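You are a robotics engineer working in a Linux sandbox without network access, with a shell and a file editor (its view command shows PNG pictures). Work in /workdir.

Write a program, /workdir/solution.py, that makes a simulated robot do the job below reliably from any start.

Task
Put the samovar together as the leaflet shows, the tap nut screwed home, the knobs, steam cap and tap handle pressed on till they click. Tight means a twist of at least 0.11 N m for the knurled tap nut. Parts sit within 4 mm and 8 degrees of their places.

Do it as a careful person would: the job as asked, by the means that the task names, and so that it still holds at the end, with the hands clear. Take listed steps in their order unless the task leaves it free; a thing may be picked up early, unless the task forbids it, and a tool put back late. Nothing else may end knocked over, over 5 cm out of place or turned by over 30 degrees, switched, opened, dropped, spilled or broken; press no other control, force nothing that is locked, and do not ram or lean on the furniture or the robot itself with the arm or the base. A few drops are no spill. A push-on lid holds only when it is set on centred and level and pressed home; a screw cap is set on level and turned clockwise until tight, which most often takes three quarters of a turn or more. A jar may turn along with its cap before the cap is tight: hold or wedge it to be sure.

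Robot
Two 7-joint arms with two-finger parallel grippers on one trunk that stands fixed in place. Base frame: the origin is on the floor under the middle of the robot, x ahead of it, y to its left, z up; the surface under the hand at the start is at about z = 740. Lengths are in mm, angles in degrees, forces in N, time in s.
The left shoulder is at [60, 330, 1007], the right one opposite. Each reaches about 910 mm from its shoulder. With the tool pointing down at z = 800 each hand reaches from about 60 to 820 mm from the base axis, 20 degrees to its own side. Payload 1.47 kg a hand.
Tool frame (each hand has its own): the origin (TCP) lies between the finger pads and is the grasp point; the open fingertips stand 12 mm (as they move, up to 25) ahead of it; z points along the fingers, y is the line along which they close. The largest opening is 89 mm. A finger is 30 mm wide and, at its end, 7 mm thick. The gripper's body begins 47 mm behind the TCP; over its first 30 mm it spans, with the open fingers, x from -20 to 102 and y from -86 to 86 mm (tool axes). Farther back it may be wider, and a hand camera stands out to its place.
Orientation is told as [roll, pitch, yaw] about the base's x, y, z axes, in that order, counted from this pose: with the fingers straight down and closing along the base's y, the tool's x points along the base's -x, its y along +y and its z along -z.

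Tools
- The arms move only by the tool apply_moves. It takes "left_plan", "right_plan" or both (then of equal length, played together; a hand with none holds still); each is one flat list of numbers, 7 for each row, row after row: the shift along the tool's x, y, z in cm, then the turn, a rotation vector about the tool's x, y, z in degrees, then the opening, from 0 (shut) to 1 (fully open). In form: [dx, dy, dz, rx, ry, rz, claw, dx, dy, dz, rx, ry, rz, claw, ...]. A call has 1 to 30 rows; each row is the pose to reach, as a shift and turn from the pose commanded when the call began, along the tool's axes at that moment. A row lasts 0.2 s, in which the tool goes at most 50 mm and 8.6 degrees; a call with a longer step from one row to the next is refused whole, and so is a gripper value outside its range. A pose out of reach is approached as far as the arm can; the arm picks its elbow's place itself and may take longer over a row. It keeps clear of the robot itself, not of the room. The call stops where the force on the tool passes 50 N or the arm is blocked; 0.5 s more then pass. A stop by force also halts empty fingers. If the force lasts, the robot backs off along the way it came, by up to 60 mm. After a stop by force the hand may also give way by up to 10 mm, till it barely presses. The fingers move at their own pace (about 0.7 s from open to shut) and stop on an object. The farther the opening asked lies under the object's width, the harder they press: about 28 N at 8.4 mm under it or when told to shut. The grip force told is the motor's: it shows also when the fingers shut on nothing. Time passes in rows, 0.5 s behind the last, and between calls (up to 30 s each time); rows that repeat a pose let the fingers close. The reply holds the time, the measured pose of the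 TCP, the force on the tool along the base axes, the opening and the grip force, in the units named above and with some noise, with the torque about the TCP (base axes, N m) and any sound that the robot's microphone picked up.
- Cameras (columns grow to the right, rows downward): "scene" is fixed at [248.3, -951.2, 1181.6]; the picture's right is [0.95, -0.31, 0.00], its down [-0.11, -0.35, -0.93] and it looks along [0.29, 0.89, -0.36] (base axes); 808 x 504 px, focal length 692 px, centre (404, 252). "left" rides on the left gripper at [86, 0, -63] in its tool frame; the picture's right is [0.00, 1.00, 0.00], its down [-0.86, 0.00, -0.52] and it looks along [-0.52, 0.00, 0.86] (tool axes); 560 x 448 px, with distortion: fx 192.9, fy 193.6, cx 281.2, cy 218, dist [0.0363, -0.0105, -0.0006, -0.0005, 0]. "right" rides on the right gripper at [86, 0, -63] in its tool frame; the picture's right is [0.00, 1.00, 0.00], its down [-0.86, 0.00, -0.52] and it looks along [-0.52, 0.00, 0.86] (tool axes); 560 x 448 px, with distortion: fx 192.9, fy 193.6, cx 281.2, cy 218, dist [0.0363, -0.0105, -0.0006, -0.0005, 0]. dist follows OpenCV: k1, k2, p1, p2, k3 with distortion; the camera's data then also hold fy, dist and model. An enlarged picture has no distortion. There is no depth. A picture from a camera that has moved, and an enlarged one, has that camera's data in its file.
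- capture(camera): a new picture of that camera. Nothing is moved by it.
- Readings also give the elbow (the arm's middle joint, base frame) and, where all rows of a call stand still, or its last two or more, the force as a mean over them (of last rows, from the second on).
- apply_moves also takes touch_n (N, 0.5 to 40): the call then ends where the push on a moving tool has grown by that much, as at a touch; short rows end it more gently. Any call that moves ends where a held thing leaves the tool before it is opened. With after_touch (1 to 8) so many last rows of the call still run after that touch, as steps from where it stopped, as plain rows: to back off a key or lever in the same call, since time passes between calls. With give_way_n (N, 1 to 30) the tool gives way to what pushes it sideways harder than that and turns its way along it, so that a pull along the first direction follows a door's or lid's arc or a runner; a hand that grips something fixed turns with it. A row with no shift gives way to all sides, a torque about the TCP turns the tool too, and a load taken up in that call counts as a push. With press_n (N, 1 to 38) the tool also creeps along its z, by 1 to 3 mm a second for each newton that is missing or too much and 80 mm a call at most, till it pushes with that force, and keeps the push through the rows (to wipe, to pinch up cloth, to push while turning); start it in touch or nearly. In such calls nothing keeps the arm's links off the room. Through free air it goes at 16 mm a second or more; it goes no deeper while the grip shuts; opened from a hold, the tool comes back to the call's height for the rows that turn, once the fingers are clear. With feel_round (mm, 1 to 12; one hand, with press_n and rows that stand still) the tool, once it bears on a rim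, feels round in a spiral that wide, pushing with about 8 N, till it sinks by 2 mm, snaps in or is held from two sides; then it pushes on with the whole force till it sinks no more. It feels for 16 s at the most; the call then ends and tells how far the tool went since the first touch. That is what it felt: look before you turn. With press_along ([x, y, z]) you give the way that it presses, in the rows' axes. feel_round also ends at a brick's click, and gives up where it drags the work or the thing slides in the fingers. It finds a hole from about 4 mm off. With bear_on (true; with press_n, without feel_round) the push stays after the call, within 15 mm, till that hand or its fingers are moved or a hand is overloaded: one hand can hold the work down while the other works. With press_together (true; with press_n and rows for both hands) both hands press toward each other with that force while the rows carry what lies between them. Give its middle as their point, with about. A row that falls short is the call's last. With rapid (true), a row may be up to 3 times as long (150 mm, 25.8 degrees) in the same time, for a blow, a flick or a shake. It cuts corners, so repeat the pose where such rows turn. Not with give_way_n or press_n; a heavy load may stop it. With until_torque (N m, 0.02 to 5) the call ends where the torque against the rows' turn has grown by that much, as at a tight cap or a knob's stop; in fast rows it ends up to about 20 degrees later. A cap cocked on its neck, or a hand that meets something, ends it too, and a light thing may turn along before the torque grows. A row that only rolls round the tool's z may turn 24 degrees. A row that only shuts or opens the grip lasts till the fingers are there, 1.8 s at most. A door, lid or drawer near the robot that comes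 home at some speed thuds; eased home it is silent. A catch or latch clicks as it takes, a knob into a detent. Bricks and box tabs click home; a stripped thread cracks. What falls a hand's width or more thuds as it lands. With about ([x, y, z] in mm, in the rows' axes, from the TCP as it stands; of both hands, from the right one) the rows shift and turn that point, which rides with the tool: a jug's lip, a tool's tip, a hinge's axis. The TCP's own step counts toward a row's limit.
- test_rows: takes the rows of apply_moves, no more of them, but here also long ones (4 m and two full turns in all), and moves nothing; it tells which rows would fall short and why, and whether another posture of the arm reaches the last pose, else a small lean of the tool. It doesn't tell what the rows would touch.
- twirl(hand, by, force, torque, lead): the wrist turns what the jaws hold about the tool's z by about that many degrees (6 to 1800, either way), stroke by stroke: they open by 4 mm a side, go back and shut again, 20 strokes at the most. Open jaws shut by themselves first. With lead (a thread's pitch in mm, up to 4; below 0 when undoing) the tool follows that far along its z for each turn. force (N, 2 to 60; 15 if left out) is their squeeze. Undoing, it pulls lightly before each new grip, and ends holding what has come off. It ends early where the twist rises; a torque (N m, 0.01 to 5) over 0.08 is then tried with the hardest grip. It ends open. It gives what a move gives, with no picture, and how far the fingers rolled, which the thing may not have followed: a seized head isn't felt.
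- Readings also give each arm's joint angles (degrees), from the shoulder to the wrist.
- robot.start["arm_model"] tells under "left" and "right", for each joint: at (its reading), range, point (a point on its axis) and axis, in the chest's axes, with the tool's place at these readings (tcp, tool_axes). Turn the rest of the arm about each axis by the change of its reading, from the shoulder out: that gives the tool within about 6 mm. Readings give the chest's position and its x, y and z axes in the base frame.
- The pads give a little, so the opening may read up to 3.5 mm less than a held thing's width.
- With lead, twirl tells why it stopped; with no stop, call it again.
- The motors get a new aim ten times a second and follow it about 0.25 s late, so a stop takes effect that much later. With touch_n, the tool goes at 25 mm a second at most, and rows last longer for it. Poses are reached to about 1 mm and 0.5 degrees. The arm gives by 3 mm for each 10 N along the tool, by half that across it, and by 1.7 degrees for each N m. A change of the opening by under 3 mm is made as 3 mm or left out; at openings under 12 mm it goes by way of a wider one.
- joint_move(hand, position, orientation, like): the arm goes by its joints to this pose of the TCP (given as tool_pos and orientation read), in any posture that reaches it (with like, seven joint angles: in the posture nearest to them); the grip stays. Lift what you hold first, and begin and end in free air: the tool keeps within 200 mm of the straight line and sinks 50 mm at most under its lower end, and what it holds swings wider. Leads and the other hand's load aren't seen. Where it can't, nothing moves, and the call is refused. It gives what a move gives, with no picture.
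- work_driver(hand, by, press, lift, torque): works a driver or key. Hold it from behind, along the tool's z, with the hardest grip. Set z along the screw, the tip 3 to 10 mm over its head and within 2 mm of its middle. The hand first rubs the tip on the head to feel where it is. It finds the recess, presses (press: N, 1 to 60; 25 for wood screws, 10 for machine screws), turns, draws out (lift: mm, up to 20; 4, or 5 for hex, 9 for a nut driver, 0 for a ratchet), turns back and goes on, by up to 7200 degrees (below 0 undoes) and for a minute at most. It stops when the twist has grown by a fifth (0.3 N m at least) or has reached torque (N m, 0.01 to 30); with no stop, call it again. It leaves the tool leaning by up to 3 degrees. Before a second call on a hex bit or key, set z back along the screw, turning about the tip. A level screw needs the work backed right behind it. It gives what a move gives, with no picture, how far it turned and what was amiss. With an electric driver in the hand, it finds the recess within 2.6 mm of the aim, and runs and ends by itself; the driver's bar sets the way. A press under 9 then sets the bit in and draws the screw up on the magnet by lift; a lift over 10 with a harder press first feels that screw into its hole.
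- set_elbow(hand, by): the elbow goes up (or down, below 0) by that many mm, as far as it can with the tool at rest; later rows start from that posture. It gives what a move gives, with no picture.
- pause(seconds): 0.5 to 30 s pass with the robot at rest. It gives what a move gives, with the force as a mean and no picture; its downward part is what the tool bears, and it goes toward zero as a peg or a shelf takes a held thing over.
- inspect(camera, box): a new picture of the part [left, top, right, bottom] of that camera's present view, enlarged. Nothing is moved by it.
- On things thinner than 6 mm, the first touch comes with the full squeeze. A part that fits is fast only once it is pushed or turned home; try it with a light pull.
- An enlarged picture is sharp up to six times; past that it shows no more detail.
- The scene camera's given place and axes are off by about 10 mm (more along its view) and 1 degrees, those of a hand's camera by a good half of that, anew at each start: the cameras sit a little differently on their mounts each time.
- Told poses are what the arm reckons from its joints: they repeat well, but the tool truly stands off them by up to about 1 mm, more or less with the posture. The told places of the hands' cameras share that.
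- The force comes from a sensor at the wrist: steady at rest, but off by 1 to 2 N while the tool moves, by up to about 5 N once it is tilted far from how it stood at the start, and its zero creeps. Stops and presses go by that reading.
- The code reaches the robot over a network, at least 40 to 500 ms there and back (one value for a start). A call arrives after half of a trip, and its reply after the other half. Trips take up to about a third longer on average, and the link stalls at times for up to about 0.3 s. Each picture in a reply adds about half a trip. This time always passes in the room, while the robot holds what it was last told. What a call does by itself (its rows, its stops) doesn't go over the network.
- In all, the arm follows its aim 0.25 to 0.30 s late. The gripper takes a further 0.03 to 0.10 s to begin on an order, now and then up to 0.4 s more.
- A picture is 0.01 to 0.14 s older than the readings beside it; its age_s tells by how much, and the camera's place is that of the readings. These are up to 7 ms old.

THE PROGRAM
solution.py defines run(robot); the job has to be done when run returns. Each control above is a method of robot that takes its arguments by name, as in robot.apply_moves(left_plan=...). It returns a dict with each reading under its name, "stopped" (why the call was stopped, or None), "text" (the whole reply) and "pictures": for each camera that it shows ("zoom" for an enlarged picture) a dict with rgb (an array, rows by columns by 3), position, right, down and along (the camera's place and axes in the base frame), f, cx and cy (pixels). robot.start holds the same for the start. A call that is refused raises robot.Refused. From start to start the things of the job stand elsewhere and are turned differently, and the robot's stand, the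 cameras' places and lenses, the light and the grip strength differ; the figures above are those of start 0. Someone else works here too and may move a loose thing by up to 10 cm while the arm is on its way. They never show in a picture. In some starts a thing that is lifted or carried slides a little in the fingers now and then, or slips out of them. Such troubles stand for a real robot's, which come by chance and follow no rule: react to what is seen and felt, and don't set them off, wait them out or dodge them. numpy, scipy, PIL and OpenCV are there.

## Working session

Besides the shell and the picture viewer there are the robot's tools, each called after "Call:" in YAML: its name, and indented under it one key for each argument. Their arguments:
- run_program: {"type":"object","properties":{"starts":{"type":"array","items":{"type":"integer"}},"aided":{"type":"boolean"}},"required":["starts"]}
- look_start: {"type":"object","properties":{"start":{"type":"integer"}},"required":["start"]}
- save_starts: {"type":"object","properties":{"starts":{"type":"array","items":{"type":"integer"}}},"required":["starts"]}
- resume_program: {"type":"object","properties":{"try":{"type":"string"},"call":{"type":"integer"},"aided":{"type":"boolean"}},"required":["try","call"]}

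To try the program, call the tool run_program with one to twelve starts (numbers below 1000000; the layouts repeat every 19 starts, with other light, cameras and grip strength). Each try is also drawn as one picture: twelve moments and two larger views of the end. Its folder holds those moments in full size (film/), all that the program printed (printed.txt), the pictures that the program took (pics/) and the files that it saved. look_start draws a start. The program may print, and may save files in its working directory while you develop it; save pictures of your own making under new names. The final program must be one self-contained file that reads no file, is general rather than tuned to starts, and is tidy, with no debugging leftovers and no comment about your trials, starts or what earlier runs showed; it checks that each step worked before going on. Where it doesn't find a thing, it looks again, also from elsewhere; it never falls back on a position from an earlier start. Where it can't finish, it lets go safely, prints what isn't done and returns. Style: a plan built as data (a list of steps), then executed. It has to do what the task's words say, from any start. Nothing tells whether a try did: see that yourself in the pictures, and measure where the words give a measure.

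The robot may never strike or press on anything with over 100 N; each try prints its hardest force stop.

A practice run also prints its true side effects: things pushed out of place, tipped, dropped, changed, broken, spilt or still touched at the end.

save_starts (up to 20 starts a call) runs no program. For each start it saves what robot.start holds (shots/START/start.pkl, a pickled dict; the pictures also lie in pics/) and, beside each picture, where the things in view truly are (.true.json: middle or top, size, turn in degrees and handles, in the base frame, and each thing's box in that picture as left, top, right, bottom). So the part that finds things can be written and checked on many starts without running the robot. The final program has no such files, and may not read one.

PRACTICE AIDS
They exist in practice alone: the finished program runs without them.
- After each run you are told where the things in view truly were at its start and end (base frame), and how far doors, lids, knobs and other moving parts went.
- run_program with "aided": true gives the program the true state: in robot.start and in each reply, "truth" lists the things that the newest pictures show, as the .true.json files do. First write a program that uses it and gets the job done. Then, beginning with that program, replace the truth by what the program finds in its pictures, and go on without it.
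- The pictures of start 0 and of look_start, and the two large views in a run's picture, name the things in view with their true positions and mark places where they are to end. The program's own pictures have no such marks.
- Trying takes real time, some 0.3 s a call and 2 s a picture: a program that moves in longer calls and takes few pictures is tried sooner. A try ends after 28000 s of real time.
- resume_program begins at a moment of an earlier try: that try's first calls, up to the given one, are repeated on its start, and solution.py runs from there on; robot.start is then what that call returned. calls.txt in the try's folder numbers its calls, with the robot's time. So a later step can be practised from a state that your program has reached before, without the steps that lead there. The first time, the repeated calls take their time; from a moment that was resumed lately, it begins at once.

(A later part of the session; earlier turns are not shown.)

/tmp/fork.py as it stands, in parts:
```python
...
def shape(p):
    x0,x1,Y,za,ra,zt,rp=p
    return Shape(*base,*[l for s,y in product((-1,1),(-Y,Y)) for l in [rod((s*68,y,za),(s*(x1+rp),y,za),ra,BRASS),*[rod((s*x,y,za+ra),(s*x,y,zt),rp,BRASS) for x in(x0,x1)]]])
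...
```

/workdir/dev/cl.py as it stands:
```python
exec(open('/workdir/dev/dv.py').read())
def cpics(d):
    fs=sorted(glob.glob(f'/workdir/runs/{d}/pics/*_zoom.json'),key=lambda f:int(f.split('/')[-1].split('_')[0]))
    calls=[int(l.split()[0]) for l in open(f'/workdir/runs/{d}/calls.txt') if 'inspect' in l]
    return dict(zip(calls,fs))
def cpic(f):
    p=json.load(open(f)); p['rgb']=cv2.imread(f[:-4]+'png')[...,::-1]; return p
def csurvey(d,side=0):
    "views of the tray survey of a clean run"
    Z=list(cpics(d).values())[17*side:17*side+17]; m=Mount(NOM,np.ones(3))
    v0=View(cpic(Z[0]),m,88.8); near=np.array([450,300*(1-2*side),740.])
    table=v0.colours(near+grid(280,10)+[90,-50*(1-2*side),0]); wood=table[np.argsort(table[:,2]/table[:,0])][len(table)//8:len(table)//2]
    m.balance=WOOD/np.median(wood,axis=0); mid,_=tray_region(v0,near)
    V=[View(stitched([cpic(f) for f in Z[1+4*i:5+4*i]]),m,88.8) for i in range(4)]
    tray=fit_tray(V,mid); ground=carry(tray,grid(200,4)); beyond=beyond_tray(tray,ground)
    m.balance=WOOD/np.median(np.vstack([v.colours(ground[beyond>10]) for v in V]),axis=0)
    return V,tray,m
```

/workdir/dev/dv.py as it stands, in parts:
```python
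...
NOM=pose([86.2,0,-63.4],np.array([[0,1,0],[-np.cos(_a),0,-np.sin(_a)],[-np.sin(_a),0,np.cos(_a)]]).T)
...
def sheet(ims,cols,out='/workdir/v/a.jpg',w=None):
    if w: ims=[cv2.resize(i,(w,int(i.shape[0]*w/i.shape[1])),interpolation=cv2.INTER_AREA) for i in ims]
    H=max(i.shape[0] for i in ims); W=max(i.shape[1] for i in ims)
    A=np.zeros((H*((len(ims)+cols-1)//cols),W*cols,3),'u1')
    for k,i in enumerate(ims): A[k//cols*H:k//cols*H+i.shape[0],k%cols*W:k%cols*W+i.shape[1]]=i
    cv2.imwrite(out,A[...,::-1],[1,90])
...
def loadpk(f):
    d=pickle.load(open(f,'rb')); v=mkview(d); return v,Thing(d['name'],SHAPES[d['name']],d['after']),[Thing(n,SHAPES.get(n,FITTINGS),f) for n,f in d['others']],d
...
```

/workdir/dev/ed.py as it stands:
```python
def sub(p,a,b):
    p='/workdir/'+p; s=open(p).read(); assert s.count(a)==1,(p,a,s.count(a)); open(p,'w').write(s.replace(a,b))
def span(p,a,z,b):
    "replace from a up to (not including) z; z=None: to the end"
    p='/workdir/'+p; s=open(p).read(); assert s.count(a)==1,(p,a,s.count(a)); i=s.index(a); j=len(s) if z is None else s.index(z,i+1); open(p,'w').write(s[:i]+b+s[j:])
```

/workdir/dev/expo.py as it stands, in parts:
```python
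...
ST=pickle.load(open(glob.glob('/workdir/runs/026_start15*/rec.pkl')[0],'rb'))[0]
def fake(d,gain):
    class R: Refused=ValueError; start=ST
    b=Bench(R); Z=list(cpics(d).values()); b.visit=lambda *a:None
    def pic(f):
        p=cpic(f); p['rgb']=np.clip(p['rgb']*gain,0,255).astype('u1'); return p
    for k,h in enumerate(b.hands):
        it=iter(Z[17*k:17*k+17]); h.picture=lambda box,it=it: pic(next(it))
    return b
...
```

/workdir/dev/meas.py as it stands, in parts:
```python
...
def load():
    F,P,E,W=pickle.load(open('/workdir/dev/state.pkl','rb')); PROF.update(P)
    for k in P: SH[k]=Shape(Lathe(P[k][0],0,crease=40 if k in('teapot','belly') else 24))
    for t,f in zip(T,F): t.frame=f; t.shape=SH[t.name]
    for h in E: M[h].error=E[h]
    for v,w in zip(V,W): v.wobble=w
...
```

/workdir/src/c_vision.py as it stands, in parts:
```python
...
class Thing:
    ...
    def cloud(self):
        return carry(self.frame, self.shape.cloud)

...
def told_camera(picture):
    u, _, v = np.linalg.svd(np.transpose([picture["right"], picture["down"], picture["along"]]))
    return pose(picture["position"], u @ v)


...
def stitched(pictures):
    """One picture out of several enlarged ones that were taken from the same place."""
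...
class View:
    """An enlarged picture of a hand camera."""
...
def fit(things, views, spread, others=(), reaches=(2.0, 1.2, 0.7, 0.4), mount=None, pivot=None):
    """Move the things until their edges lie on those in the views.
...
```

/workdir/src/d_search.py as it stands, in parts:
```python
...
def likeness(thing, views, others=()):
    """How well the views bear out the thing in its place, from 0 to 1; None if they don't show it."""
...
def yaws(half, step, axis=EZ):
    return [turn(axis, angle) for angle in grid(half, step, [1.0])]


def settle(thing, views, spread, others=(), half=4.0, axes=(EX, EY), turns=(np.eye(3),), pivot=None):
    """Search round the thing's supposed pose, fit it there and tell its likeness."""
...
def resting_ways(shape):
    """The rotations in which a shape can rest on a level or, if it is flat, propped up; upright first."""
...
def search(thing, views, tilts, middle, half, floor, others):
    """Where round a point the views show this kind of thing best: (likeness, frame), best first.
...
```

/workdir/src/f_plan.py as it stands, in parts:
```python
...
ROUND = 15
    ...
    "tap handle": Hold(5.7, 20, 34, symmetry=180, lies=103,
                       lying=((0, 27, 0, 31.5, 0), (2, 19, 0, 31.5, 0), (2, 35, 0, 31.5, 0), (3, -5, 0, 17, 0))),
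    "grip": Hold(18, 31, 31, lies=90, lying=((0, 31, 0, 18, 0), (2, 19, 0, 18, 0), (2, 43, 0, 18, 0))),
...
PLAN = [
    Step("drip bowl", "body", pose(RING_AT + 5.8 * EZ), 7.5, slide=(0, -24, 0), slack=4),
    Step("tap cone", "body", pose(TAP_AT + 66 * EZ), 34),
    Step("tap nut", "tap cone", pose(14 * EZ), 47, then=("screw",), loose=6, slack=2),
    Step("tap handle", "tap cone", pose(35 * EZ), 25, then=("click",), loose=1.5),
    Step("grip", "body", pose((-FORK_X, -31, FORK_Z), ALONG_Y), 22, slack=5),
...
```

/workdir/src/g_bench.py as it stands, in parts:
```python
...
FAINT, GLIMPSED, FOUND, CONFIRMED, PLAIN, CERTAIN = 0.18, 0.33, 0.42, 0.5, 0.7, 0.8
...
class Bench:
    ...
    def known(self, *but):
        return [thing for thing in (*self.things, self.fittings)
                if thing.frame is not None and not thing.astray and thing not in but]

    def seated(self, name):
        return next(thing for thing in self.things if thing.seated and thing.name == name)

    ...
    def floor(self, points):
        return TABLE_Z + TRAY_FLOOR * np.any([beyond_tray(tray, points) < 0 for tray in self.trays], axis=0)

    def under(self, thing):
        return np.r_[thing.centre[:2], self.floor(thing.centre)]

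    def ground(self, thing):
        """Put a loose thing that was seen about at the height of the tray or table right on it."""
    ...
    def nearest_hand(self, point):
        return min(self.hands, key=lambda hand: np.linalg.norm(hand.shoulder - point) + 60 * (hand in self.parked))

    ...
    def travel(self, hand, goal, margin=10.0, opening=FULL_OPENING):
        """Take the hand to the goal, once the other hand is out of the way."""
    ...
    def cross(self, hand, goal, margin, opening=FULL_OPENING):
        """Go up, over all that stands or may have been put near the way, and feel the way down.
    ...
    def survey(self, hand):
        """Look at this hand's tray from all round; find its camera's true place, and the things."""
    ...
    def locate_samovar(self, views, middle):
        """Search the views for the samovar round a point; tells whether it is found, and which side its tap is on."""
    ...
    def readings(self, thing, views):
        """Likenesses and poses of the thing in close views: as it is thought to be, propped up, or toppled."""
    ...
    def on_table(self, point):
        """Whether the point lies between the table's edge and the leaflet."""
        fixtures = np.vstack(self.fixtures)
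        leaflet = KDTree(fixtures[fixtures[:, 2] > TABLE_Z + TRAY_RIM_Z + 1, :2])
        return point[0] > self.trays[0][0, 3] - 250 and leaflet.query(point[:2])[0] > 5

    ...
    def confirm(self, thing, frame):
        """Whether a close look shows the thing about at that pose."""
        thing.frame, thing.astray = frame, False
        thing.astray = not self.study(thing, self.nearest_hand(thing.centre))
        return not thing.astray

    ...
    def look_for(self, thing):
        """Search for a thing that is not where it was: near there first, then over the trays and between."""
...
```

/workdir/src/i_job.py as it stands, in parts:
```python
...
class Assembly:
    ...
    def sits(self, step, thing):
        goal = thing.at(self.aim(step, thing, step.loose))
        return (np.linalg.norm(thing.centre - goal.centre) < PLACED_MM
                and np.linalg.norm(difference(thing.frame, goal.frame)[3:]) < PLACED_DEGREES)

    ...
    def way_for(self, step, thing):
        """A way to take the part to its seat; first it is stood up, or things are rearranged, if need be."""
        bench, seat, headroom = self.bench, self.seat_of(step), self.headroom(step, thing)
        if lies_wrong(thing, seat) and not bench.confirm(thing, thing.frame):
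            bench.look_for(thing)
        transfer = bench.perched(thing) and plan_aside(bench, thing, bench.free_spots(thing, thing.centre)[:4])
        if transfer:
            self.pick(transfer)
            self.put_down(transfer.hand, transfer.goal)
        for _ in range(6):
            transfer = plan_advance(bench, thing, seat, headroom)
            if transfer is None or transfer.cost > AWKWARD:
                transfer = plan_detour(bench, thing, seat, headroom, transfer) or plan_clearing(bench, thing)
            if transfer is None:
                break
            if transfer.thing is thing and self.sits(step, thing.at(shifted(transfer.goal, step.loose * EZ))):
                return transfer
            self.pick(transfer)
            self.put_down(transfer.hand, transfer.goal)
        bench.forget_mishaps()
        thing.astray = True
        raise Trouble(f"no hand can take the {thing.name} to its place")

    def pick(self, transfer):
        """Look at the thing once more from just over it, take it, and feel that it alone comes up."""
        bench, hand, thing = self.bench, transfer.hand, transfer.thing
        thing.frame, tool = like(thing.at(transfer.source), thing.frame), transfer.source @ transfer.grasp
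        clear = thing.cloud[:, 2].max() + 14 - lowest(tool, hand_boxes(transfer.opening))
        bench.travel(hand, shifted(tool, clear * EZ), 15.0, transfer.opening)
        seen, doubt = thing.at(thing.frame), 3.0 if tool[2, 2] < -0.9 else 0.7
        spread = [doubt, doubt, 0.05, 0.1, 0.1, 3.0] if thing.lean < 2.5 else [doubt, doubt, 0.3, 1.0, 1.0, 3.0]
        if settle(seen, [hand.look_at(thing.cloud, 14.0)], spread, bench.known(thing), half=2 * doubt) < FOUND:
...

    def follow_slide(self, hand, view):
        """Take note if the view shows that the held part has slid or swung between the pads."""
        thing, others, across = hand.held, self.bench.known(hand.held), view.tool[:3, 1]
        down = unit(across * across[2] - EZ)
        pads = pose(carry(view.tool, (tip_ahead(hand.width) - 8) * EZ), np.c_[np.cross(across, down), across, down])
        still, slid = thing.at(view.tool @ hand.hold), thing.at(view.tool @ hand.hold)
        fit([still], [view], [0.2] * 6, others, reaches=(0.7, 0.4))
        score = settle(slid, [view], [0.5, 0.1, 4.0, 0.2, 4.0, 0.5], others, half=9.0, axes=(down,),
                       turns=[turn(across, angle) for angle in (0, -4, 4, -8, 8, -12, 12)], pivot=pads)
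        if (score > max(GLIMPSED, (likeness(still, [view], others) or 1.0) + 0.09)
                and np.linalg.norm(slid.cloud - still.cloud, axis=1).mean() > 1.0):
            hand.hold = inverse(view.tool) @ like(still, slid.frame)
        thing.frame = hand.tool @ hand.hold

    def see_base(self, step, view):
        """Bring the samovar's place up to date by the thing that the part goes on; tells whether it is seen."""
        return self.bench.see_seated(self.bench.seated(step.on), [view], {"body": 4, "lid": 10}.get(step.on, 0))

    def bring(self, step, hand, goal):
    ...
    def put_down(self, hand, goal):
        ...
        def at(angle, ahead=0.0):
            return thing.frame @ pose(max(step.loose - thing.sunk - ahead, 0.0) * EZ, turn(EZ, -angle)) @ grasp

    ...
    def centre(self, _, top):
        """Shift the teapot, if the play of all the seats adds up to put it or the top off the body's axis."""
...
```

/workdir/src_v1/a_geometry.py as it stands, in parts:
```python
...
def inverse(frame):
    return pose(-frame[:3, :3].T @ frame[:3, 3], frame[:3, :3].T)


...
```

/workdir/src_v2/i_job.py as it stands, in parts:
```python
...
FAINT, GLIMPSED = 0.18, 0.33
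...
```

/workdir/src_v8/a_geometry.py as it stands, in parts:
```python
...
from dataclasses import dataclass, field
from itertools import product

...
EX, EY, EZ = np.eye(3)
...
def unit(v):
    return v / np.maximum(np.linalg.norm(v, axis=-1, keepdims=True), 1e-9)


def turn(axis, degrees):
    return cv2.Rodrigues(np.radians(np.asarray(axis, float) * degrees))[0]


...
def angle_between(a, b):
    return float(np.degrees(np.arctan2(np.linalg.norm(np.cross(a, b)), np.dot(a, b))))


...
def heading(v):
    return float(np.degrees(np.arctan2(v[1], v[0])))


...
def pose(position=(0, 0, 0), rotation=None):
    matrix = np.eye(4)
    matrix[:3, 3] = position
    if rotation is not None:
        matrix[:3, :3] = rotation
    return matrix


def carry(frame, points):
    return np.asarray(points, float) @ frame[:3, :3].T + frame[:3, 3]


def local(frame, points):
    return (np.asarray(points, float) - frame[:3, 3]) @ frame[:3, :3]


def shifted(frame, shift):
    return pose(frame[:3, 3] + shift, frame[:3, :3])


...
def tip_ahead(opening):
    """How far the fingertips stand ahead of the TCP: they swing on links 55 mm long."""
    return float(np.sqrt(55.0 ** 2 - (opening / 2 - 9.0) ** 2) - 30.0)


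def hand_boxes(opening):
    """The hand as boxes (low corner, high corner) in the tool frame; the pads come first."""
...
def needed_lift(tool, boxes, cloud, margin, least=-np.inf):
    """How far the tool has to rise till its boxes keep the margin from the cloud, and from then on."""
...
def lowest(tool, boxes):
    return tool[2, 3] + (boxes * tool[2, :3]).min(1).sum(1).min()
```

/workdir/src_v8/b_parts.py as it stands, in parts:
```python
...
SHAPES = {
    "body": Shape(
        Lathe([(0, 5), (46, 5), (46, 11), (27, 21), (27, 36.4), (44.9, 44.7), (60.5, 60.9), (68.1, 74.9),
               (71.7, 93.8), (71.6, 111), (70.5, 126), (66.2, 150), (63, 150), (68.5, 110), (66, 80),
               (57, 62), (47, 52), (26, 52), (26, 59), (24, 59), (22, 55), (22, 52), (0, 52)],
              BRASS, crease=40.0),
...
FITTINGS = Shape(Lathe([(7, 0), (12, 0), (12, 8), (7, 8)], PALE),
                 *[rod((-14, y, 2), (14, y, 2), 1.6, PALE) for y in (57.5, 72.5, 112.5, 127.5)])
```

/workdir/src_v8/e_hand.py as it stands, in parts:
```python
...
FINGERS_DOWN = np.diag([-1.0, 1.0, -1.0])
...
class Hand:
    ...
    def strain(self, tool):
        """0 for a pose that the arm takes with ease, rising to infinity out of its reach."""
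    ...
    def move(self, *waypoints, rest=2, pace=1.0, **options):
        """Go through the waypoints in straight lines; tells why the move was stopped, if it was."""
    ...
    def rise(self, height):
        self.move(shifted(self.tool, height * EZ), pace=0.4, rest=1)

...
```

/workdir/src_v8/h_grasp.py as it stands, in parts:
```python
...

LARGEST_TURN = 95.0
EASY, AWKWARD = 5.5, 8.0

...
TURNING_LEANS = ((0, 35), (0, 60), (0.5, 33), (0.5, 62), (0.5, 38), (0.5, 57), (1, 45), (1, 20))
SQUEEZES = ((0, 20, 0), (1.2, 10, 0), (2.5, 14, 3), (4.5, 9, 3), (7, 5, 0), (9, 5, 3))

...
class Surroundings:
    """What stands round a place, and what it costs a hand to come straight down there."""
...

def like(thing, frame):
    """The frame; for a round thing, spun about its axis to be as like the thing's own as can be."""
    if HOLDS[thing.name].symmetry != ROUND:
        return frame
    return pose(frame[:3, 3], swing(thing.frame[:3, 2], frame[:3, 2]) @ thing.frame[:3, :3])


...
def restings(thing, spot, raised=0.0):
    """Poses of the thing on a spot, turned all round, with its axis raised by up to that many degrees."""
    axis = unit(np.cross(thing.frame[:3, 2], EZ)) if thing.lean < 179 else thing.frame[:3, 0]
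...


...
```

```bash
cd /workdir; export OMP_NUM_THREADS=1; python3 - <<'EOF'
exec(open('/workdir/dev/ed.py').read())
span('src/i_job.py','    def follow_slide(','    def see_base(','''    def follow_slide(self, hand, view):
        """Take note if the view shows that the held part has slid between the pads or, failing that, swung as well."""
        thing, others, across = hand.held, self.bench.known(hand.held), view.tool[:3, 1]
        down = unit(across * across[2] - EZ)
        pads = pose(carry(view.tool, (tip_ahead(hand.width) - 8) * EZ), np.c_[np.cross(across, down), across, down])
        still = thing.at(view.tool @ hand.hold)
        lowered = shifted(still.frame, 6 * down)
        fit([still], [view], [0.2] * 6, others, reaches=(0.7, 0.4))
        best = likeness(still, [view], others) or 1.0
        for angle, looked_for_below in ((0, 1.0), (12, CERTAIN), (32, GLIMPSED)):
            if best < looked_for_below:
                slid, spread = thing.at(lowered), [0.3, 0.1, 4.0, 0.2, 4.0 if angle else 0.5, 0.5]
                score = settle(slid, [view], spread, others, 14.0, (down,), yaws(angle, 4, across), pads)
                if score > max(GLIMPSED, best + 0.09) and np.linalg.norm(slid.cloud - still.cloud, axis=1).mean() > 1:
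                    best, hand.hold = score, inverse(view.tool) @ like(still, slid.frame)
        thing.frame = hand.tool @ hand.hold

''')
EOF
cat > t.py <<'EOF'
exec(open('/workdir/dev/dv.py').read())
from types import SimpleNamespace as NS
SHAPES['fittings']=FITTINGS
E=pickle.load(open('/tmp/s1.pkl','rb'))+pickle.load(open('/tmp/s2.pkl','rb'))
for f,n,q,H,tool in E:
    if q and (max(H[k][0] for k in ('still','slide','wide'))<GLIMPSED+.03 or 'cone' in n and H['still'][0]<.3):
        v,t,o,D=loadpk(f); hold=inverse(v.tool)@D['before']; h=NS(held=t,hold=hold,width=v.opening,tool=v.tool); Assembly.follow_slide(NS(bench=NS(known=lambda *a:o)),h,v)
        e=lambda t:'%.0f/%.0f'%(np.linalg.norm(t.centre-q['centre']),abs(t.lean-q['tilt']))
        print(f.split('/')[-2],f.split('/')[-1][:5],n,q['tilt'],e(t.at(D['before'])),'->',e(t) if h.hold is not hold else '.')
EOF
python3 t.py; cat > t2.py <<'EOF'
exec(open('/workdir/dev/cl.py').read())
d='032_start228'; Z=cpics(d); T={int(l.split()[0]):float(l.split()[1]) for l in open(f'runs/{d}/calls.txt')}
for c,f in Z.items():
    if 170<c<300:
        p=json.load(open(f)); tool=told_camera(p)@inverse(NOM)
        if p['f']>420 or p['f']<330: print(c,T[c],'f %.0f'%p['f'],tool[:3,3],'tilt %.0f'%angle_between(tool[:3,2],-EZ))
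EOF
python3 t2.py
```

```text
017_start65 o141_ drip bowl 15 23/15 -> .
019_start76 o332_ fire tube 28 29/28 -> 1/1
019_start79 o520_ basket 87 5/3 -> 8/20
020_start101 o091_ tap cone 0 16/0 -> 1/0
020_start101 o093_ tap cone 7 11/7 -> 6/7
020_start101 o095_ tap cone 20 6/20 -> 12/20
020_start109 o696_ strainer 0 15/0 -> .
020_start111 o320_ basket 1 1/1 -> .
020_start113 o361_ basket 2 2/2 -> .
020_start96 o133_ tap cone 0 8/0 -> 1/0
020_start97 o088_ tap cone 1 7/1 -> 1/0
020_start97 o090_ tap cone 7 2/7 -> 1/1
026_start158 o375_ basket 3 2/2 -> .
026_start158 o383_ basket 4 2/4 -> .
026_start158 o385_ basket 10 10/10 -> .
026_start158 o396_ basket 17 13/16 -> .
026_start158 o399_ basket 19 14/19 -> .
026_start158 o410_ basket 36 20/36 -> .
018_start69 o078_ drip bowl 17 22/17 -> 24/3
023_start126 o311_ tap nut 49 20/49 -> 17/40
024_start133 o074_ tap cone 0 10/0 -> 0/0
024_start133 o077_ tap cone 6 3/3 -> 2/0
024_start142 o205_ fire tube 27 29/27 -> 2/2
177 438.7 f 1151 [ 499.67 -381.49  834.52] tilt 10
180 444.2 f 994 [ 437.31 -337.01  835.5 ] tilt 10
183 450.9 f 1052 [ 499.55 -293.33  835.03] tilt 10
187 467.6 f 911 [ 488.68 -334.85  802.27] tilt 0
190 471.8 f 896 [ 488.19 -335.17  769.44] tilt 0
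195 484.1 f 901 [ 518.86 -208.6   784.81] tilt 0
208 515.4 f 1151 [ 540.84 -249.27  835.24] tilt 10
211 521.1 f 985 [ 467.3  -222.38  834.91] tilt 10
213 525.6 f 1164 [ 516.38 -163.94  846.46] tilt 10
216 542.2 f 919 [ 519.79 -208.09  805.49] tilt 33
219 546.6 f 1152 [ 520.33 -207.83  773.74] tilt 33
224 556.9 f 1164 [ 508.23 -234.26  787.08] tilt 61
231 569.1 f 1164 [ 540.56 -252.93  848.65] tilt 10
234 574.6 f 1151 [ 468.45 -227.03  849.14] tilt 10
236 579.1 f 1164 [ 517.42 -168.84  849.4 ] tilt 10
239 585.2 f 1017 [ 515.54 -214.81  825.95] tilt 0
242 589.5 f 903 [ 515.43 -214.93  788.48] tilt 0
```

```bash
cd /workdir; export OMP_NUM_THREADS=1; cat > t2.py <<'EOF'
exec(open('/workdir/dev/cl.py').read())
d='032_start228'; Z=cpics(d); T={int(l.split()[0]):float(l.split()[1]) for l in open(f'runs/{d}/calls.txt')}; ims=[]
for c,f in Z.items():
    if 240<c<370:
        p=json.load(open(f)); tool=told_camera(p)@inverse(NOM)
        if p['f']>420 or p['f']<330:
            print(c,T[c],'f %.0f'%p['f'],tool[:3,3],'tilt %.0f'%angle_between(tool[:3,2],-EZ))
            im=cpic(f)['rgb'].copy(); cv2.putText(im,str(c),(10,30),0,1,(0,255,0),2); ims.append(im)
print([c for c in Z if 240<c<370])
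sheet(ims[:8],4,w=400)
EOF
python3 t2.py; cat dev/recover.py
```

```text
242 589.5 f 903 [ 515.43 -214.93  788.48] tilt 0
326 759.7 f 1152 [ 545.07 -136.73  924.81] tilt 10
328 764.2 f 1160 [ 468.63 -126.92  900.53] tilt 10
332 771.3 f 1152 [503.52 -58.11 925.12] tilt 10
336 782.3 f 1152 [503.74 -58.24 924.06] tilt 10
340 789.3 f 1164 [ 468.19 -126.68  899.46] tilt 10
342 793.8 f 1160 [ 544.36 -136.5   924.64] tilt 10
[242, 248, 249, 250, 251, 253, 254, 255, 256, 258, 259, 260, 261, 263, 264, 265, 266, 268, 269, 270, 271, 273, 274, 275, 276, 278, 279, 280, 281, 283, 284, 285, 286, 288, 289, 290, 291, 293, 294, 295, 296, 298, 299, 300, 301, 304, 305, 306, 307, 309, 310, 311, 312, 314, 315, 316, 317, 326, 328, 332, 336, 340, 342, 345, 346, 347, 348, 350, 351, 352, 353, 355, 356, 357, 358, 360, 361, 362, 363, 365, 366, 367, 368]
# offline planner on a recorded fall: recover.py run:call:name:whole ...
exec(open('/workdir/dev/dv.py').read())
def d(tool): return '%.0f'%(angle_between(tool[:3,2],-EZ)*np.sign(tool[2,0]+1e-9))
def load(arg):
    r,c,n,w=arg.split(':'); r=r if '_' in r else '023_start'+r; c=int(c); A,V,T=viewsat(r,c,3,w=='1'); b=A.bench
    t=next(t for t in b.things if t.name==n and not t.seated); q=[q for q in T if TN.get(q['name'])==n][0]
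    t.frame=search(t,V,resting_ways(t.shape),np.array(q['centre']),20,b.floor,b.known(t))[0][1]; t.astray=False; b.ground(t)
    return A,b,t,V,q
if __name__=='__main__':
  for arg in sys.argv[1:]:
    A,b,t,V,q=load(arg); ways=resting_ways(t.shape); leans=np.array([angle_between(r[:,2],EZ) for r in ways]); out=[]; t0=time.time(); l0=t.lean
    def pick(tr): tr.hand.held=tr.thing; out.append(f'{tr.thing.name if tr.thing is not t else ""}{tr.hand.side[0]}{tr.cost:.0f}({d(tr.source@tr.grasp)},{d(tr.goal@tr.grasp)})w{tr.width:.0f}')
    def put(hand,goal):
        u=hand.held; u.frame=goal; hand.held=None; out.append('>%.0f'%u.lean)
        if u.lean<35: u.frame=restings(u,b.under(u),35)[0]
    A.pick,A.put_down=pick,put; b.study=lambda *a:True
    try: pick(A.way_for(next(s for s in PLAN if s.part==t.name),t))
    except Trouble as e: out.append('FAIL')
    print(arg,round(l0),q['centre'],'%.0fs'%(time.time()-t0),*out,flush=True)
```

View /workdir/v/a.jpg

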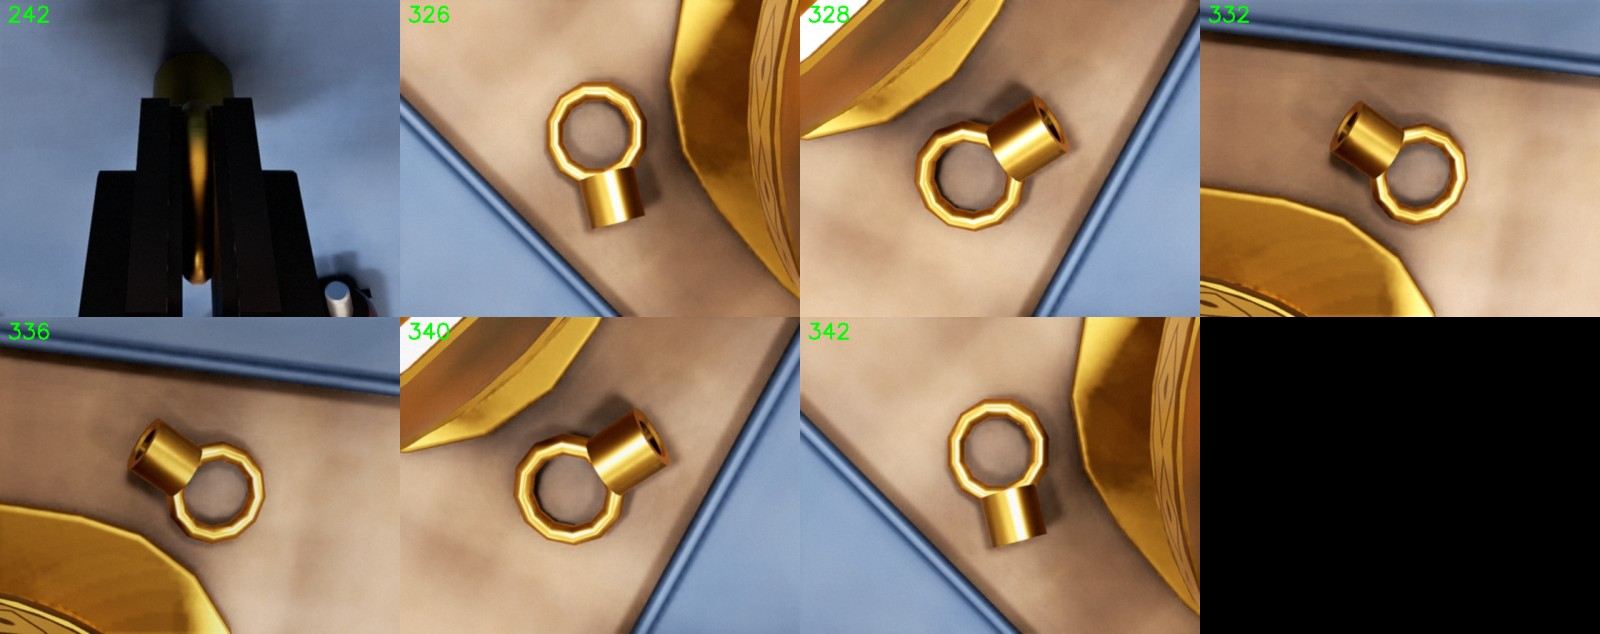

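```bash
cd /workdir; export OMP_NUM_THREADS=1; cat > dev/mkstate.py <<'EOF'
# bench states of clean runs, rebuilt from their pictures -> /workdir/dev/st_<start>.pkl
__name__='x'
exec(open('/workdir/dev/expo.py').read())
for d,name,cs,at,n in (('032_start228','tap handle',(326,328,332),(508,-104,747),3),('032_start232','tap cone',(157,160,164),(378,-127,753),1)):
    if sys.argv[1] not in d: continue
    b=fake(d,1); Z=cpics(d)
    for h in b.hands: b.survey(h)
    F=list(Z.values())[34:42]; tool=told_camera(cpic(F[0]))@inverse(NOM); h=b.nearest_hand(np.mean([t[:3,3] for t in b.trays],0)+60*EX)
    V=[View(stitched([cpic(f) for f in F[i:i+4]]),h.mount,88.8) for i in (0,4)]
    print(b.locate_samovar(V,np.mean([t[:3,3] for t in b.trays],0)+60*EX),b.body.frame[:3,3],heading(b.body.frame[:3,0]))
    for s in PLAN[:n]:
        t=next(t for t in b.things if t.name==s.part); t.frame=b.seated(s.on).frame@s.seat; t.seated=True
    t=next(t for t in b.things if t.name==name); h=b.nearest_hand(np.array(at)); V=[View(cpic(Z[c]),h.mount,88.8) for c in cs]
    r=search(t,V,resting_ways(t.shape),np.array(at,float),20,b.floor,b.known(t)); t.frame=r[0][1]
    s,t.frame=max(b.readings(t,V),key=lambda r:r[0]); b.ground(t); print(s,t.centre,t.lean,local(b.body.frame,t.centre))
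    pickle.dump(dict(things=[(t.frame,t.seated) for t in b.things+[b.fittings]],trays=b.trays,fixtures=b.fixtures,mounts=[vars(h.mount) for h in b.hands]),open(f'/workdir/dev/st_{d[-3:]}.pkl','wb'))
EOF
python3 dev/mkstate.py 228 & python3 dev/mkstate.py 232; wait
```

```text
True [450.99 -98.1  740.  ] -90.96984230749754
0.7595774219258891 [ 378.62 -126.39  755.48] 85.09195824439186 [ 29.5  -71.88  15.48]Traceback (most recent call last):
  File "/workdir/dev/mkstate.py", line 10, in <module>
    print(b.locate_samovar(V,np.mean([t[:3,3] for t in b.trays],0)+60*EX),b.body.frame[:3,3],heading(b.body.frame[:3,0]))
                                                                          ~~~~~~~~~~~~^^^^^^
TypeError: 'NoneType' object is not subscriptable
```

```bash
cd /workdir; export OMP_NUM_THREADS=1; sed -i 's/\[34:42\]/[34:46]/; s/for i in (0,4)\]/for i in (0,4,8)]/' dev/mkstate.py; python3 dev/mkstate.py 228; python3 - <<'EOF'
exec(open('/workdir/dev/ed.py').read())
sub('src/f_plan.py','''                       lying=((0, 27, 0, 31.5, 0), (2, 19, 0, 31.5, 0), (2, 35, 0, 31.5, 0), (3, -5, 0, 17, 0))),''',
'''                       lying=((0, 27, 0, 31.5, 0), (2, 19, 0, 31.5, 0), (2, 35, 0, 31.5, 0), (3, -5, 0, 17, 0))),''')
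sub('src/h_grasp.py','''def like(thing, frame):''','''def plan_push(bench, thing):
    """A hand, the pose of its shut fingertips behind the thing, and a shift that takes it into the open; or None."""
    here, (bottom, top) = Surroundings(bench, thing, thing.centre), np.sort(thing.cloud[:, 2])[[0, -1]]
    low = KDTree(here.cloud[(here.cloud[:, 2] > bottom + 2) & (here.cloud[:, 2] < top + 3), :2])
    shade = 0.7 * np.clip(here.cloud[:, 2] - bottom, 0, 100)

    def room(point):
        return min(30.0, (np.linalg.norm((here.cloud - point)[:, :2], axis=1) - shade).min())

    def gap(shift):
        return low.query((thing.cloud[::3] + shift)[:, :2])[0].min()

    shifts, least = [], min(4.0, gap(0) - 0.5)
    for way in turn_round(EX, ROUND):
        free = list(takewhile(lambda shift: gap(shift) > least, np.outer(range(5, 85, 5), way)))
        shifts += [shift for shift in free[3:][-1:] if bench.on_table(thing.centre + 2 * shift)]
    for shift in sorted(shifts, key=lambda shift: -room(thing.centre + shift)):
        best = PUSH_LIMIT, None
        for (rank, lean), azimuth, hand in product(PUSH_LEANS, range(0, 360, 30), bench.hands):
            if rank < best[0]:
                tool = tips_behind(thing, unit(shift), turn(EZ, heading(shift) + azimuth) @ turn(EY, lean) @ FINGERS_DOWN)
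                cost = rank + abs(np.cos(np.radians(azimuth))) + here.cost(hand, tool, 0.0)
                if cost < best[0] and all(here.cost(hand, shifted(tool, k * shift), 0.0) < np.inf for k in (1, 0.3, 0.65)):
                    best = cost, (hand, tool, shift)
        if best[1]:
            return best[1]
    return None


def like(thing, frame):''')
EOF
python3 - <<'EOF'
exec(open('/workdir/dev/ed.py').read())
span('src/h_grasp.py','def plan_push(','def like(thing, frame):','''def tips_behind(thing, way, rotation):
    """The pose in which the shut fingertips stand just off the ground, behind the thing as seen along the way."""
    edge = tip_ahead(0.0) * EZ - 15.5 * np.clip(4 * rotation[2, 0], -1, 1) * EX
    tool = pose(np.r_[thing.centre[:2], thing.cloud[:, 2].min() + 2.5] - rotation @ edge, rotation)
    while needed_lift(tool, hand_boxes(0.0), thing.cloud, 3.5, 0.0) > 0:
        tool = shifted(tool, -3 * way)
    return tool


def ways_out(bench, thing, cloud):
    """The shifts that a thing can be pushed by without meeting the cloud; those that give it most room first."""
    bottom, top = thing.cloud[:, 2].min(), thing.cloud[:, 2].max()
    in_the_way = KDTree(cloud[(cloud[:, 2] > bottom + 2) & (cloud[:, 2] < top + 3), :2])

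    def gap(shift):
        return in_the_way.query((thing.cloud[::3] + shift)[:, :2])[0].min()

    def room(shift):
        apart = np.linalg.norm((cloud - thing.centre - shift)[:, :2], axis=1)
        return (apart - 0.7 * np.clip(cloud[:, 2] - bottom, 0, 100)).min()

    shifts, least = [], min(4.0, gap(0) - 0.5)
    for rotation in yaws(180, ROUND)[1:]:
        free = list(takewhile(lambda shift: gap(shift) > least, np.outer(range(5, 85, 5), rotation[0])))
        shifts += [shift for shift in free[3:] if bench.on_table(thing.centre + 2 * shift)][-1:]
    return sorted(shifts, key=room, reverse=True)


def plan_push(bench, thing):
    """A hand, its pose behind the thing, and the shift by which it can push the thing into the open; or None."""
    here = Surroundings(bench, thing, thing.centre)
    for shift in ways_out(bench, thing, here.cloud):
        best, limit = None, np.inf
        for (rank, lean), side, azimuth in product(PUSHING_LEANS, (-1, 1), range(0, 360, 30)):
            rank += abs(np.cos(np.radians(azimuth)))
            if rank < limit:
                rotation = turn(EZ, heading(shift) + azimuth) @ turn(EY, side * lean) @ FINGERS_DOWN
                tool = tips_behind(thing, unit(shift), rotation)
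                for hand in bench.hands:
                    cost = rank + here.cost(hand, tool, 0.0)
                    if cost < limit and all(here.cost(hand, shifted(tool, share * shift), 0.0) < np.inf
                                            for share in (1.0, 0.65, 0.3)):
                        best, limit = (hand, tool, shift), cost
        if best:
            return best
    return None


''')
sub('src/h_grasp.py',"SQUEEZES =","PUSHING_LEANS = ((0, 0), (1, 15), (2, 30), (3, 45), (5, 58))\nSQUEEZES =")
sub('src/a_geometry.py',"from itertools import product","from itertools import product, takewhile")
EOF
cat > dev/pushtest.py <<'EOF'
__name__='x'
exec(open('/workdir/dev/expo.py').read())
def state(s):
    class R: Refused=ValueError; start=ST
    A=Assembly(R); b=A.bench; S=pickle.load(open(f'/workdir/dev/st_{s}.pkl','rb')); b.trays,b.fixtures=S['trays'],S['fixtures']
    for t,x in zip(b.things+[b.fittings],S['things']): t.frame,t.seated=x
    b.parked={b.hands[0]}; return A,b
def dd(tool): return '%.0f'%(angle_between(tool[:3,2],-EZ)*np.sign(tool[2,0]+1e-9))
def trial(A,t,out):
    b=A.bench
    def pick(tr): tr.hand.held=tr.thing; out.append(f'{tr.thing.name if tr.thing is not t else ""}{tr.hand.side[0]}{tr.cost:.0f}({dd(tr.source@tr.grasp)},{dd(tr.goal@tr.grasp)})w{tr.width:.0f}')
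    def put(hand,goal):
        u=hand.held; u.frame=goal; hand.held=None; out.append('>%.0f'%u.lean)
        if u.lean<35: u.frame=restings(u,b.under(u),35)[0]
    def push(thing,hand,tool,shift):
        out.append(f'PUSH {hand.side[0]}({dd(tool)}) {(shift@b.body.frame[:3,:3])[:2].round()} tips {local(b.body.frame,carry(tool,tip_ahead(0)*EZ)).round()}'); thing.frame=shifted(thing.frame,shift)
        if np.linalg.norm(local(b.body.frame,thing.centre)[0])>65: thing.frame=shifted(thing.frame,(b.floor(thing.centre)-thing.cloud[:,2].min())*EZ)
    A.pick,A.put_down,A.push=pick,put,push; b.study=lambda *a:True
    try: pick(A.way_for(next(s for s in PLAN if s.part==t.name),t)); return True
    except Trouble as e: out.append('FAIL')
EOF
python3 - <<'EOF'
exec(open('/workdir/dev/ed.py').read())
sub('src/i_job.py','''            if transfer is None:
                break
            if transfer.thing is thing and self.sits(step, thing.at(shifted(transfer.goal, step.loose * EZ))):
                return transfer
            self.pick(transfer)
            self.put_down(transfer.hand, transfer.goal)
''','''            if transfer is None:
                push = plan_push(bench, thing)
                if push is None:
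                    break
                self.push(thing, *push)
            elif transfer.thing is thing and self.sits(step, thing.at(shifted(transfer.goal, step.loose * EZ))):
                return transfer
            else:
                self.pick(transfer)
                self.put_down(transfer.hand, transfer.goal)
''')
sub('src/i_job.py','''    def pick(self, transfer):''','''    def push(self, thing, hand, tool, shift):
        """Push the thing gently along with the shut fingertips, and see where that has left it."""
        thing.astray, self.bench.doubtful = True, [thing.cloud]
        self.bench.travel(hand, tool, opening=0.0)
        if hand.move(shifted(tool, shift), touch_n=4.0, pace=0.1):
            hand.shunned.append(tool)
        thing.frame = shifted(thing.frame, (hand.tool - tool)[:3, 3] * [1, 1, 0])
        hand.move(shifted(hand.tool, -3 * unit(shift)), pace=0.1, rest=0)
        hand.rise(30)
        self.bench.doubtful = []
        if not self.bench.confirm(thing, thing.frame):
            self.bench.look_for(thing)

    def pick(self, transfer):''')
EOF
cat > t.py <<'EOF'
exec(open('/workdir/dev/pushtest.py').read())
s,n={'228':'tap handle','232':'tap cone'}[sys.argv[1]],0
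A,b=state(sys.argv[1]); t=next(t for t in b.things if t.name==s); out=[]; t0=time.time(); trial(A,t,out); print(s,'%.0fs'%(time.time()-t0),*out)
EOF
python3 t.py 228 & python3 t.py 232; wait
```

```text
tap cone 218s FAILTraceback (most recent call last):
  File "/workdir/dev/mkstate.py", line 10, in <module>
    print(b.locate_samovar(V,np.mean([t[:3,3] for t in b.trays],0)+60*EX),b.body.frame[:3,3],heading(b.body.frame[:3,0]))
                                                                          ~~~~~~~~~~~~^^^^^^
TypeError: 'NoneType' object is not subscriptable
Traceback (most recent call last):
  File "/workdir/t.py", line 3, in <module>
    A,b=state(sys.argv[1]); t=next(t for t in b.things if t.name==s); out=[]; t0=time.time(); trial(A,t,out); print(s,'%.0fs'%(time.time()-t0),*out)
        ~~~~~^^^^^^^^^^^^^
  File "<string>", line 5, in state
FileNotFoundError: [Errno 2] No such file or directory: '/workdir/dev/st_228.pkl'
```

```bash
cd /workdir; export OMP_NUM_THREADS=1; cat > t2.py <<'EOF'
exec(open('/workdir/dev/cl.py').read())
Z=cpics('032_start228')
for c,f in list(Z.items())[32:50]:
    p=json.load(open(f)); print(c,f.split('/')[-1],'%.0f'%p['f'],(told_camera(p)@inverse(NOM))[:3,3],p.get('camera'))
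EOF
python3 t2.py; cat > t.py <<'EOF'
exec(open('/workdir/dev/pushtest.py').read())
A,b=state('232'); t=next(t for t in b.things if t.name=='tap cone'); here=Surroundings(b,t,t.centre)
print(local(b.body.frame,carry(t.frame,[[0,0,0],[0,0,46]])),t.cloud[:,2].min())
W=ways_out(b,t,here.cloud); print([(s@b.body.frame[:3,:3])[:2].round().tolist() for s in W])
t0=time.time(); print(plan_push(b,t),time.time()-t0)
for shift in W[:1]:
  for lean in (30,45,58,-30,-45,-58):
    row=[]
    for az in range(0,360,30):
        R=turn(EZ,heading(shift)+az)@turn(EY,lean)@FINGERS_DOWN; tool=tips_behind(t,unit(shift),R)
        row.append('%d:%.0f/%s'%(az,needed_lift(tool,hand_boxes(0),here.cloud,1,0),''.join(h.side[0] for h in b.hands if h.strain(tool)<np.inf)))
    print(lean,*row)
EOF
python3 t.py
```

```text
46 056_zoom.json 376 [ 629.57 -303.16  977.71] None
47 057_zoom.json 379 [ 629.57 -303.16  977.71] None
49 060_zoom.json 378 [ 531.73   26.39 1064.43] None
50 061_zoom.json 379 [ 531.63   26.38 1064.52] None
51 062_zoom.json 376 [ 531.63   26.38 1064.42] None
52 063_zoom.json 379 [ 531.72   26.38 1064.42] None
54 065_zoom.json 378 [ 555.04   18.53 1063.14] None
55 067_zoom.json 379 [ 555.04   18.64 1063.23] None
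56 068_zoom.json 376 [ 555.04   18.54 1063.14] None
57 069_zoom.json 379 [ 555.03   18.64 1063.14] None
60 073_zoom.json 734 [ 543.12 -230.47  801.65] None
63 077_zoom.json 764 [ 541.59 -231.54  783.56] None
67 082_zoom.json 388 [565.87 150.86 938.98] None
69 084_zoom.json 724 [569.04 150.77 793.57] None
71 087_zoom.json 719 [574.31 124.69 789.78] None
73 089_zoom.json 710 [566.39 125.2  790.18] None
77 093_zoom.json 810 [565.97 125.62 812.51] None
81 098_zoom.json 1054 [ 509.9  -293.64  828.99] None
[[ 27.8  -94.73  13.51]
 [ 31.21 -49.02  17.44]] 747.210747490443
[[58.0, -56.0], [41.0, -69.0], [70.0, -39.0], [22.0, -77.0], [78.0, -19.0], [80.0, 1.0], [-77.0, -22.0], [0.0, -25.0], [-5.0, -19.0], [77.0, 22.0], [-10.0, -17.0], [-14.0, -14.0], [-26.0, -15.0], [56.0, 58.0], [69.0, 41.0], [-20.0, -0.0]]
None 15.081968545913696
30 0:136/lr 30:140/lr 60:141/lr 90:140/r 120:138/lr 150:135/lr 180:131/l 210:95/lr 240:108/lr 270:124/lr 300:125/lr 330:129/lr
45 0:132/lr 30:135/lr 60:130/r 90:131/r 120:135/r 150:134/lr 180:132/l 210:135/lr 240:130/lr 270:131/lr 300:135/lr 330:134/lr
58 0:132/lr 30:125/r 60:122/r 90:126/r 120:126/r 150:129/lr 180:137/l 210:140/lr 240:140/lr 270:140/lr 300:137/lr 330:135/lr
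-30 0:131/lr 30:95/lr 60:108/lr 90:124/r 120:125/lr 150:129/lr 180:136/lr 210:140/lr 240:141/lr 270:140/lr 300:138/lr 330:135/lr
-45 0:132/lr 30:135/lr 60:130/lr 90:131/lr 120:135/lr 150:134/lr 180:132/lr 210:135/lr 240:130/r 270:131/r 300:135/r 330:140/lr
-58 0:156/lr 30:160/lr 60:140/lr 90:140/lr 120:137/lr 150:135/lr 180:132/lr 210:125/r 240:145/r 270:160/r 300:161/r 330:171/lr
```

```bash
cd /workdir; export OMP_NUM_THREADS=1; python3 - <<'EOF'
exec(open('/workdir/dev/ed.py').read())
span('src/h_grasp.py','def tips_behind(','def ways_out(','''def backs_out(tool, cloud, margin):
    """Whether the shut hand can come and go along its own axis without meeting the cloud."""
    upright = pose(rotation=FINGERS_DOWN)
    return needed_lift(upright, hand_boxes(0.0), carry(upright @ inverse(tool), cloud), margin, 0.0) <= 0


def tips_behind(thing, point, way, rotation):
    """The pose in which the shut fingertips stand just off the ground, behind that point of the thing."""
    edge, cloud = tip_ahead(0.0) * EZ - 15.5 * np.clip(4 * rotation[2, 0], -1, 1) * EX, thing.cloud[::2]
    tool = pose(np.r_[point[:2], cloud[:, 2].min() + 2.5] - rotation @ edge, rotation)
    while not backs_out(tool, cloud, 3.0):
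        tool = shifted(tool, -3 * way)
    return tool


''')
span('src/h_grasp.py','def plan_push(','def like(thing, frame):','''def plan_push(bench, thing):
    """A hand, its pose behind the thing, and the shift by which it can push the thing into the open; or None."""
    here, bottom = Surroundings(bench, thing, thing.centre), thing.cloud[:, 2].min()
    points = [(0, thing.centre)] + [(2, carry(thing.frame, share * thing.shape.height * EZ)) for share in (0.15, 0.85)
                                    if 45 < thing.lean < 135 and thing.shape.height > 30]
    for shift in ways_out(bench, thing, here.cloud):
        best, limit = None, np.inf
        for (off, point), (slant, lean), side, azimuth in product(points, PUSHING_LEANS, (-1, 1), range(0, 360, 30)):
            rank = off + slant + abs(np.cos(np.radians(azimuth)))
            if rank < limit:
                rotation = turn(EZ, heading(shift) + azimuth) @ turn(EY, side * lean) @ FINGERS_DOWN
                start = tips_behind(thing, point, unit(shift), rotation)
                tools = [shifted(start, share * shift) for share in np.linspace(0, 1, 5)]
                if lowest(start, hand_boxes(0.0)) > bottom and all(backs_out(tool, here.cloud, 2.0) for tool in tools):
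                    for hand in bench.hands:
                        cost = rank + 3 * (not backs_out(shifted(start, 6 * EZ), here.cloud, 6.0)) + max(
                            hand.strain(tool) + here.cost(hand, tool @ BACKED_OUT, 0.0) for tool in tools[::2])
                        if cost < limit:
                            best, limit = (hand, start, shift), cost
        if best:
            return best
    return None


''')
sub('src/h_grasp.py',"LARGEST_TURN = 95.0\n","LARGEST_TURN, BACKED_OUT = 95.0, pose(-80 * EZ)\n")
span('src/i_job.py','    def push(self','    def pick(self','''    def push(self, thing, hand, tool, shift):
        """Push the thing gently along with the shut fingertips, and see where that has left it."""
        bench = self.bench
        bench.travel(hand, tool @ BACKED_OUT, opening=0.0)
        if hand.move(tool, touch_n=5.0, pace=0.2) or hand.move(shifted(tool, shift), touch_n=4.0, pace=0.1):
            hand.shunned.append(tool)
        pushed = shifted(thing.frame, np.clip((hand.tool - tool)[:3, 3] @ shift / (shift @ shift), 0, 1) * shift)
        back = shifted(hand.tool, -2 * unit(shift))
        hand.move(back, back @ BACKED_OUT, pace=0.2)
        if not bench.confirm(thing, pushed):
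            bench.look_for(thing)

''')
sub('dev/mkstate.py',"h=b.nearest_hand(np.mean([t[:3,3] for t in b.trays],0)+60*EX)","h=b.hands[1]")
sub('dev/mkstate.py',"for i in (0,4,8)]","for i in (0,4)]")
EOF
cat > t.py <<'EOF'
exec(open('/workdir/dev/pushtest.py').read())
A,b=state(sys.argv[1]); t=next(t for t in b.things if t.name=={'228':'tap handle','232':'tap cone'}[sys.argv[1]])
t0=time.time(); p=plan_push(b,t); print(time.time()-t0,p and (p[0].side,dd(p[1]),local(b.body.frame,carry(p[1],tip_ahead(0)*EZ)),p[1][:3,2]@b.body.frame[:3,:3],p[2]@b.body.frame[:3,:3]),flush=True)
out=[]; t0=time.time(); trial(A,t,out); print('%.0fs'%(time.time()-t0),*out)
EOF
(python3 dev/mkstate.py 228;  timeout 400 python3 t.py 228) & timeout 500 python3 t.py 232; wait
```

```text
13.93641448020935 ('right', '58', array([ 38.22, -52.63,  23.03]), array([-0.82,  0.21, -0.53]), array([-13.9 , -14.38,  -0.  ]))
True [561.51 -14.75 740.  ] 178.4774978303687
0.6978376420627821 [ 509.74 -104.02  747.07] 103.0 [49.37 90.61  7.07]
0.5841720104217529 ('right', '-30', array([13.74, 76.24, 10.38]), array([ 0.01, -0.5 , -0.87]), array([79.97,  2.13,  0.  ]))
280s PUSH r(-30) [80.  2.] tips [14. 76. 10.] r6(60,-35)w32 >8 r2(0,0)w6
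424s PUSH r(58) [-14. -14.] tips [ 38. -53.  23.] FAIL
```

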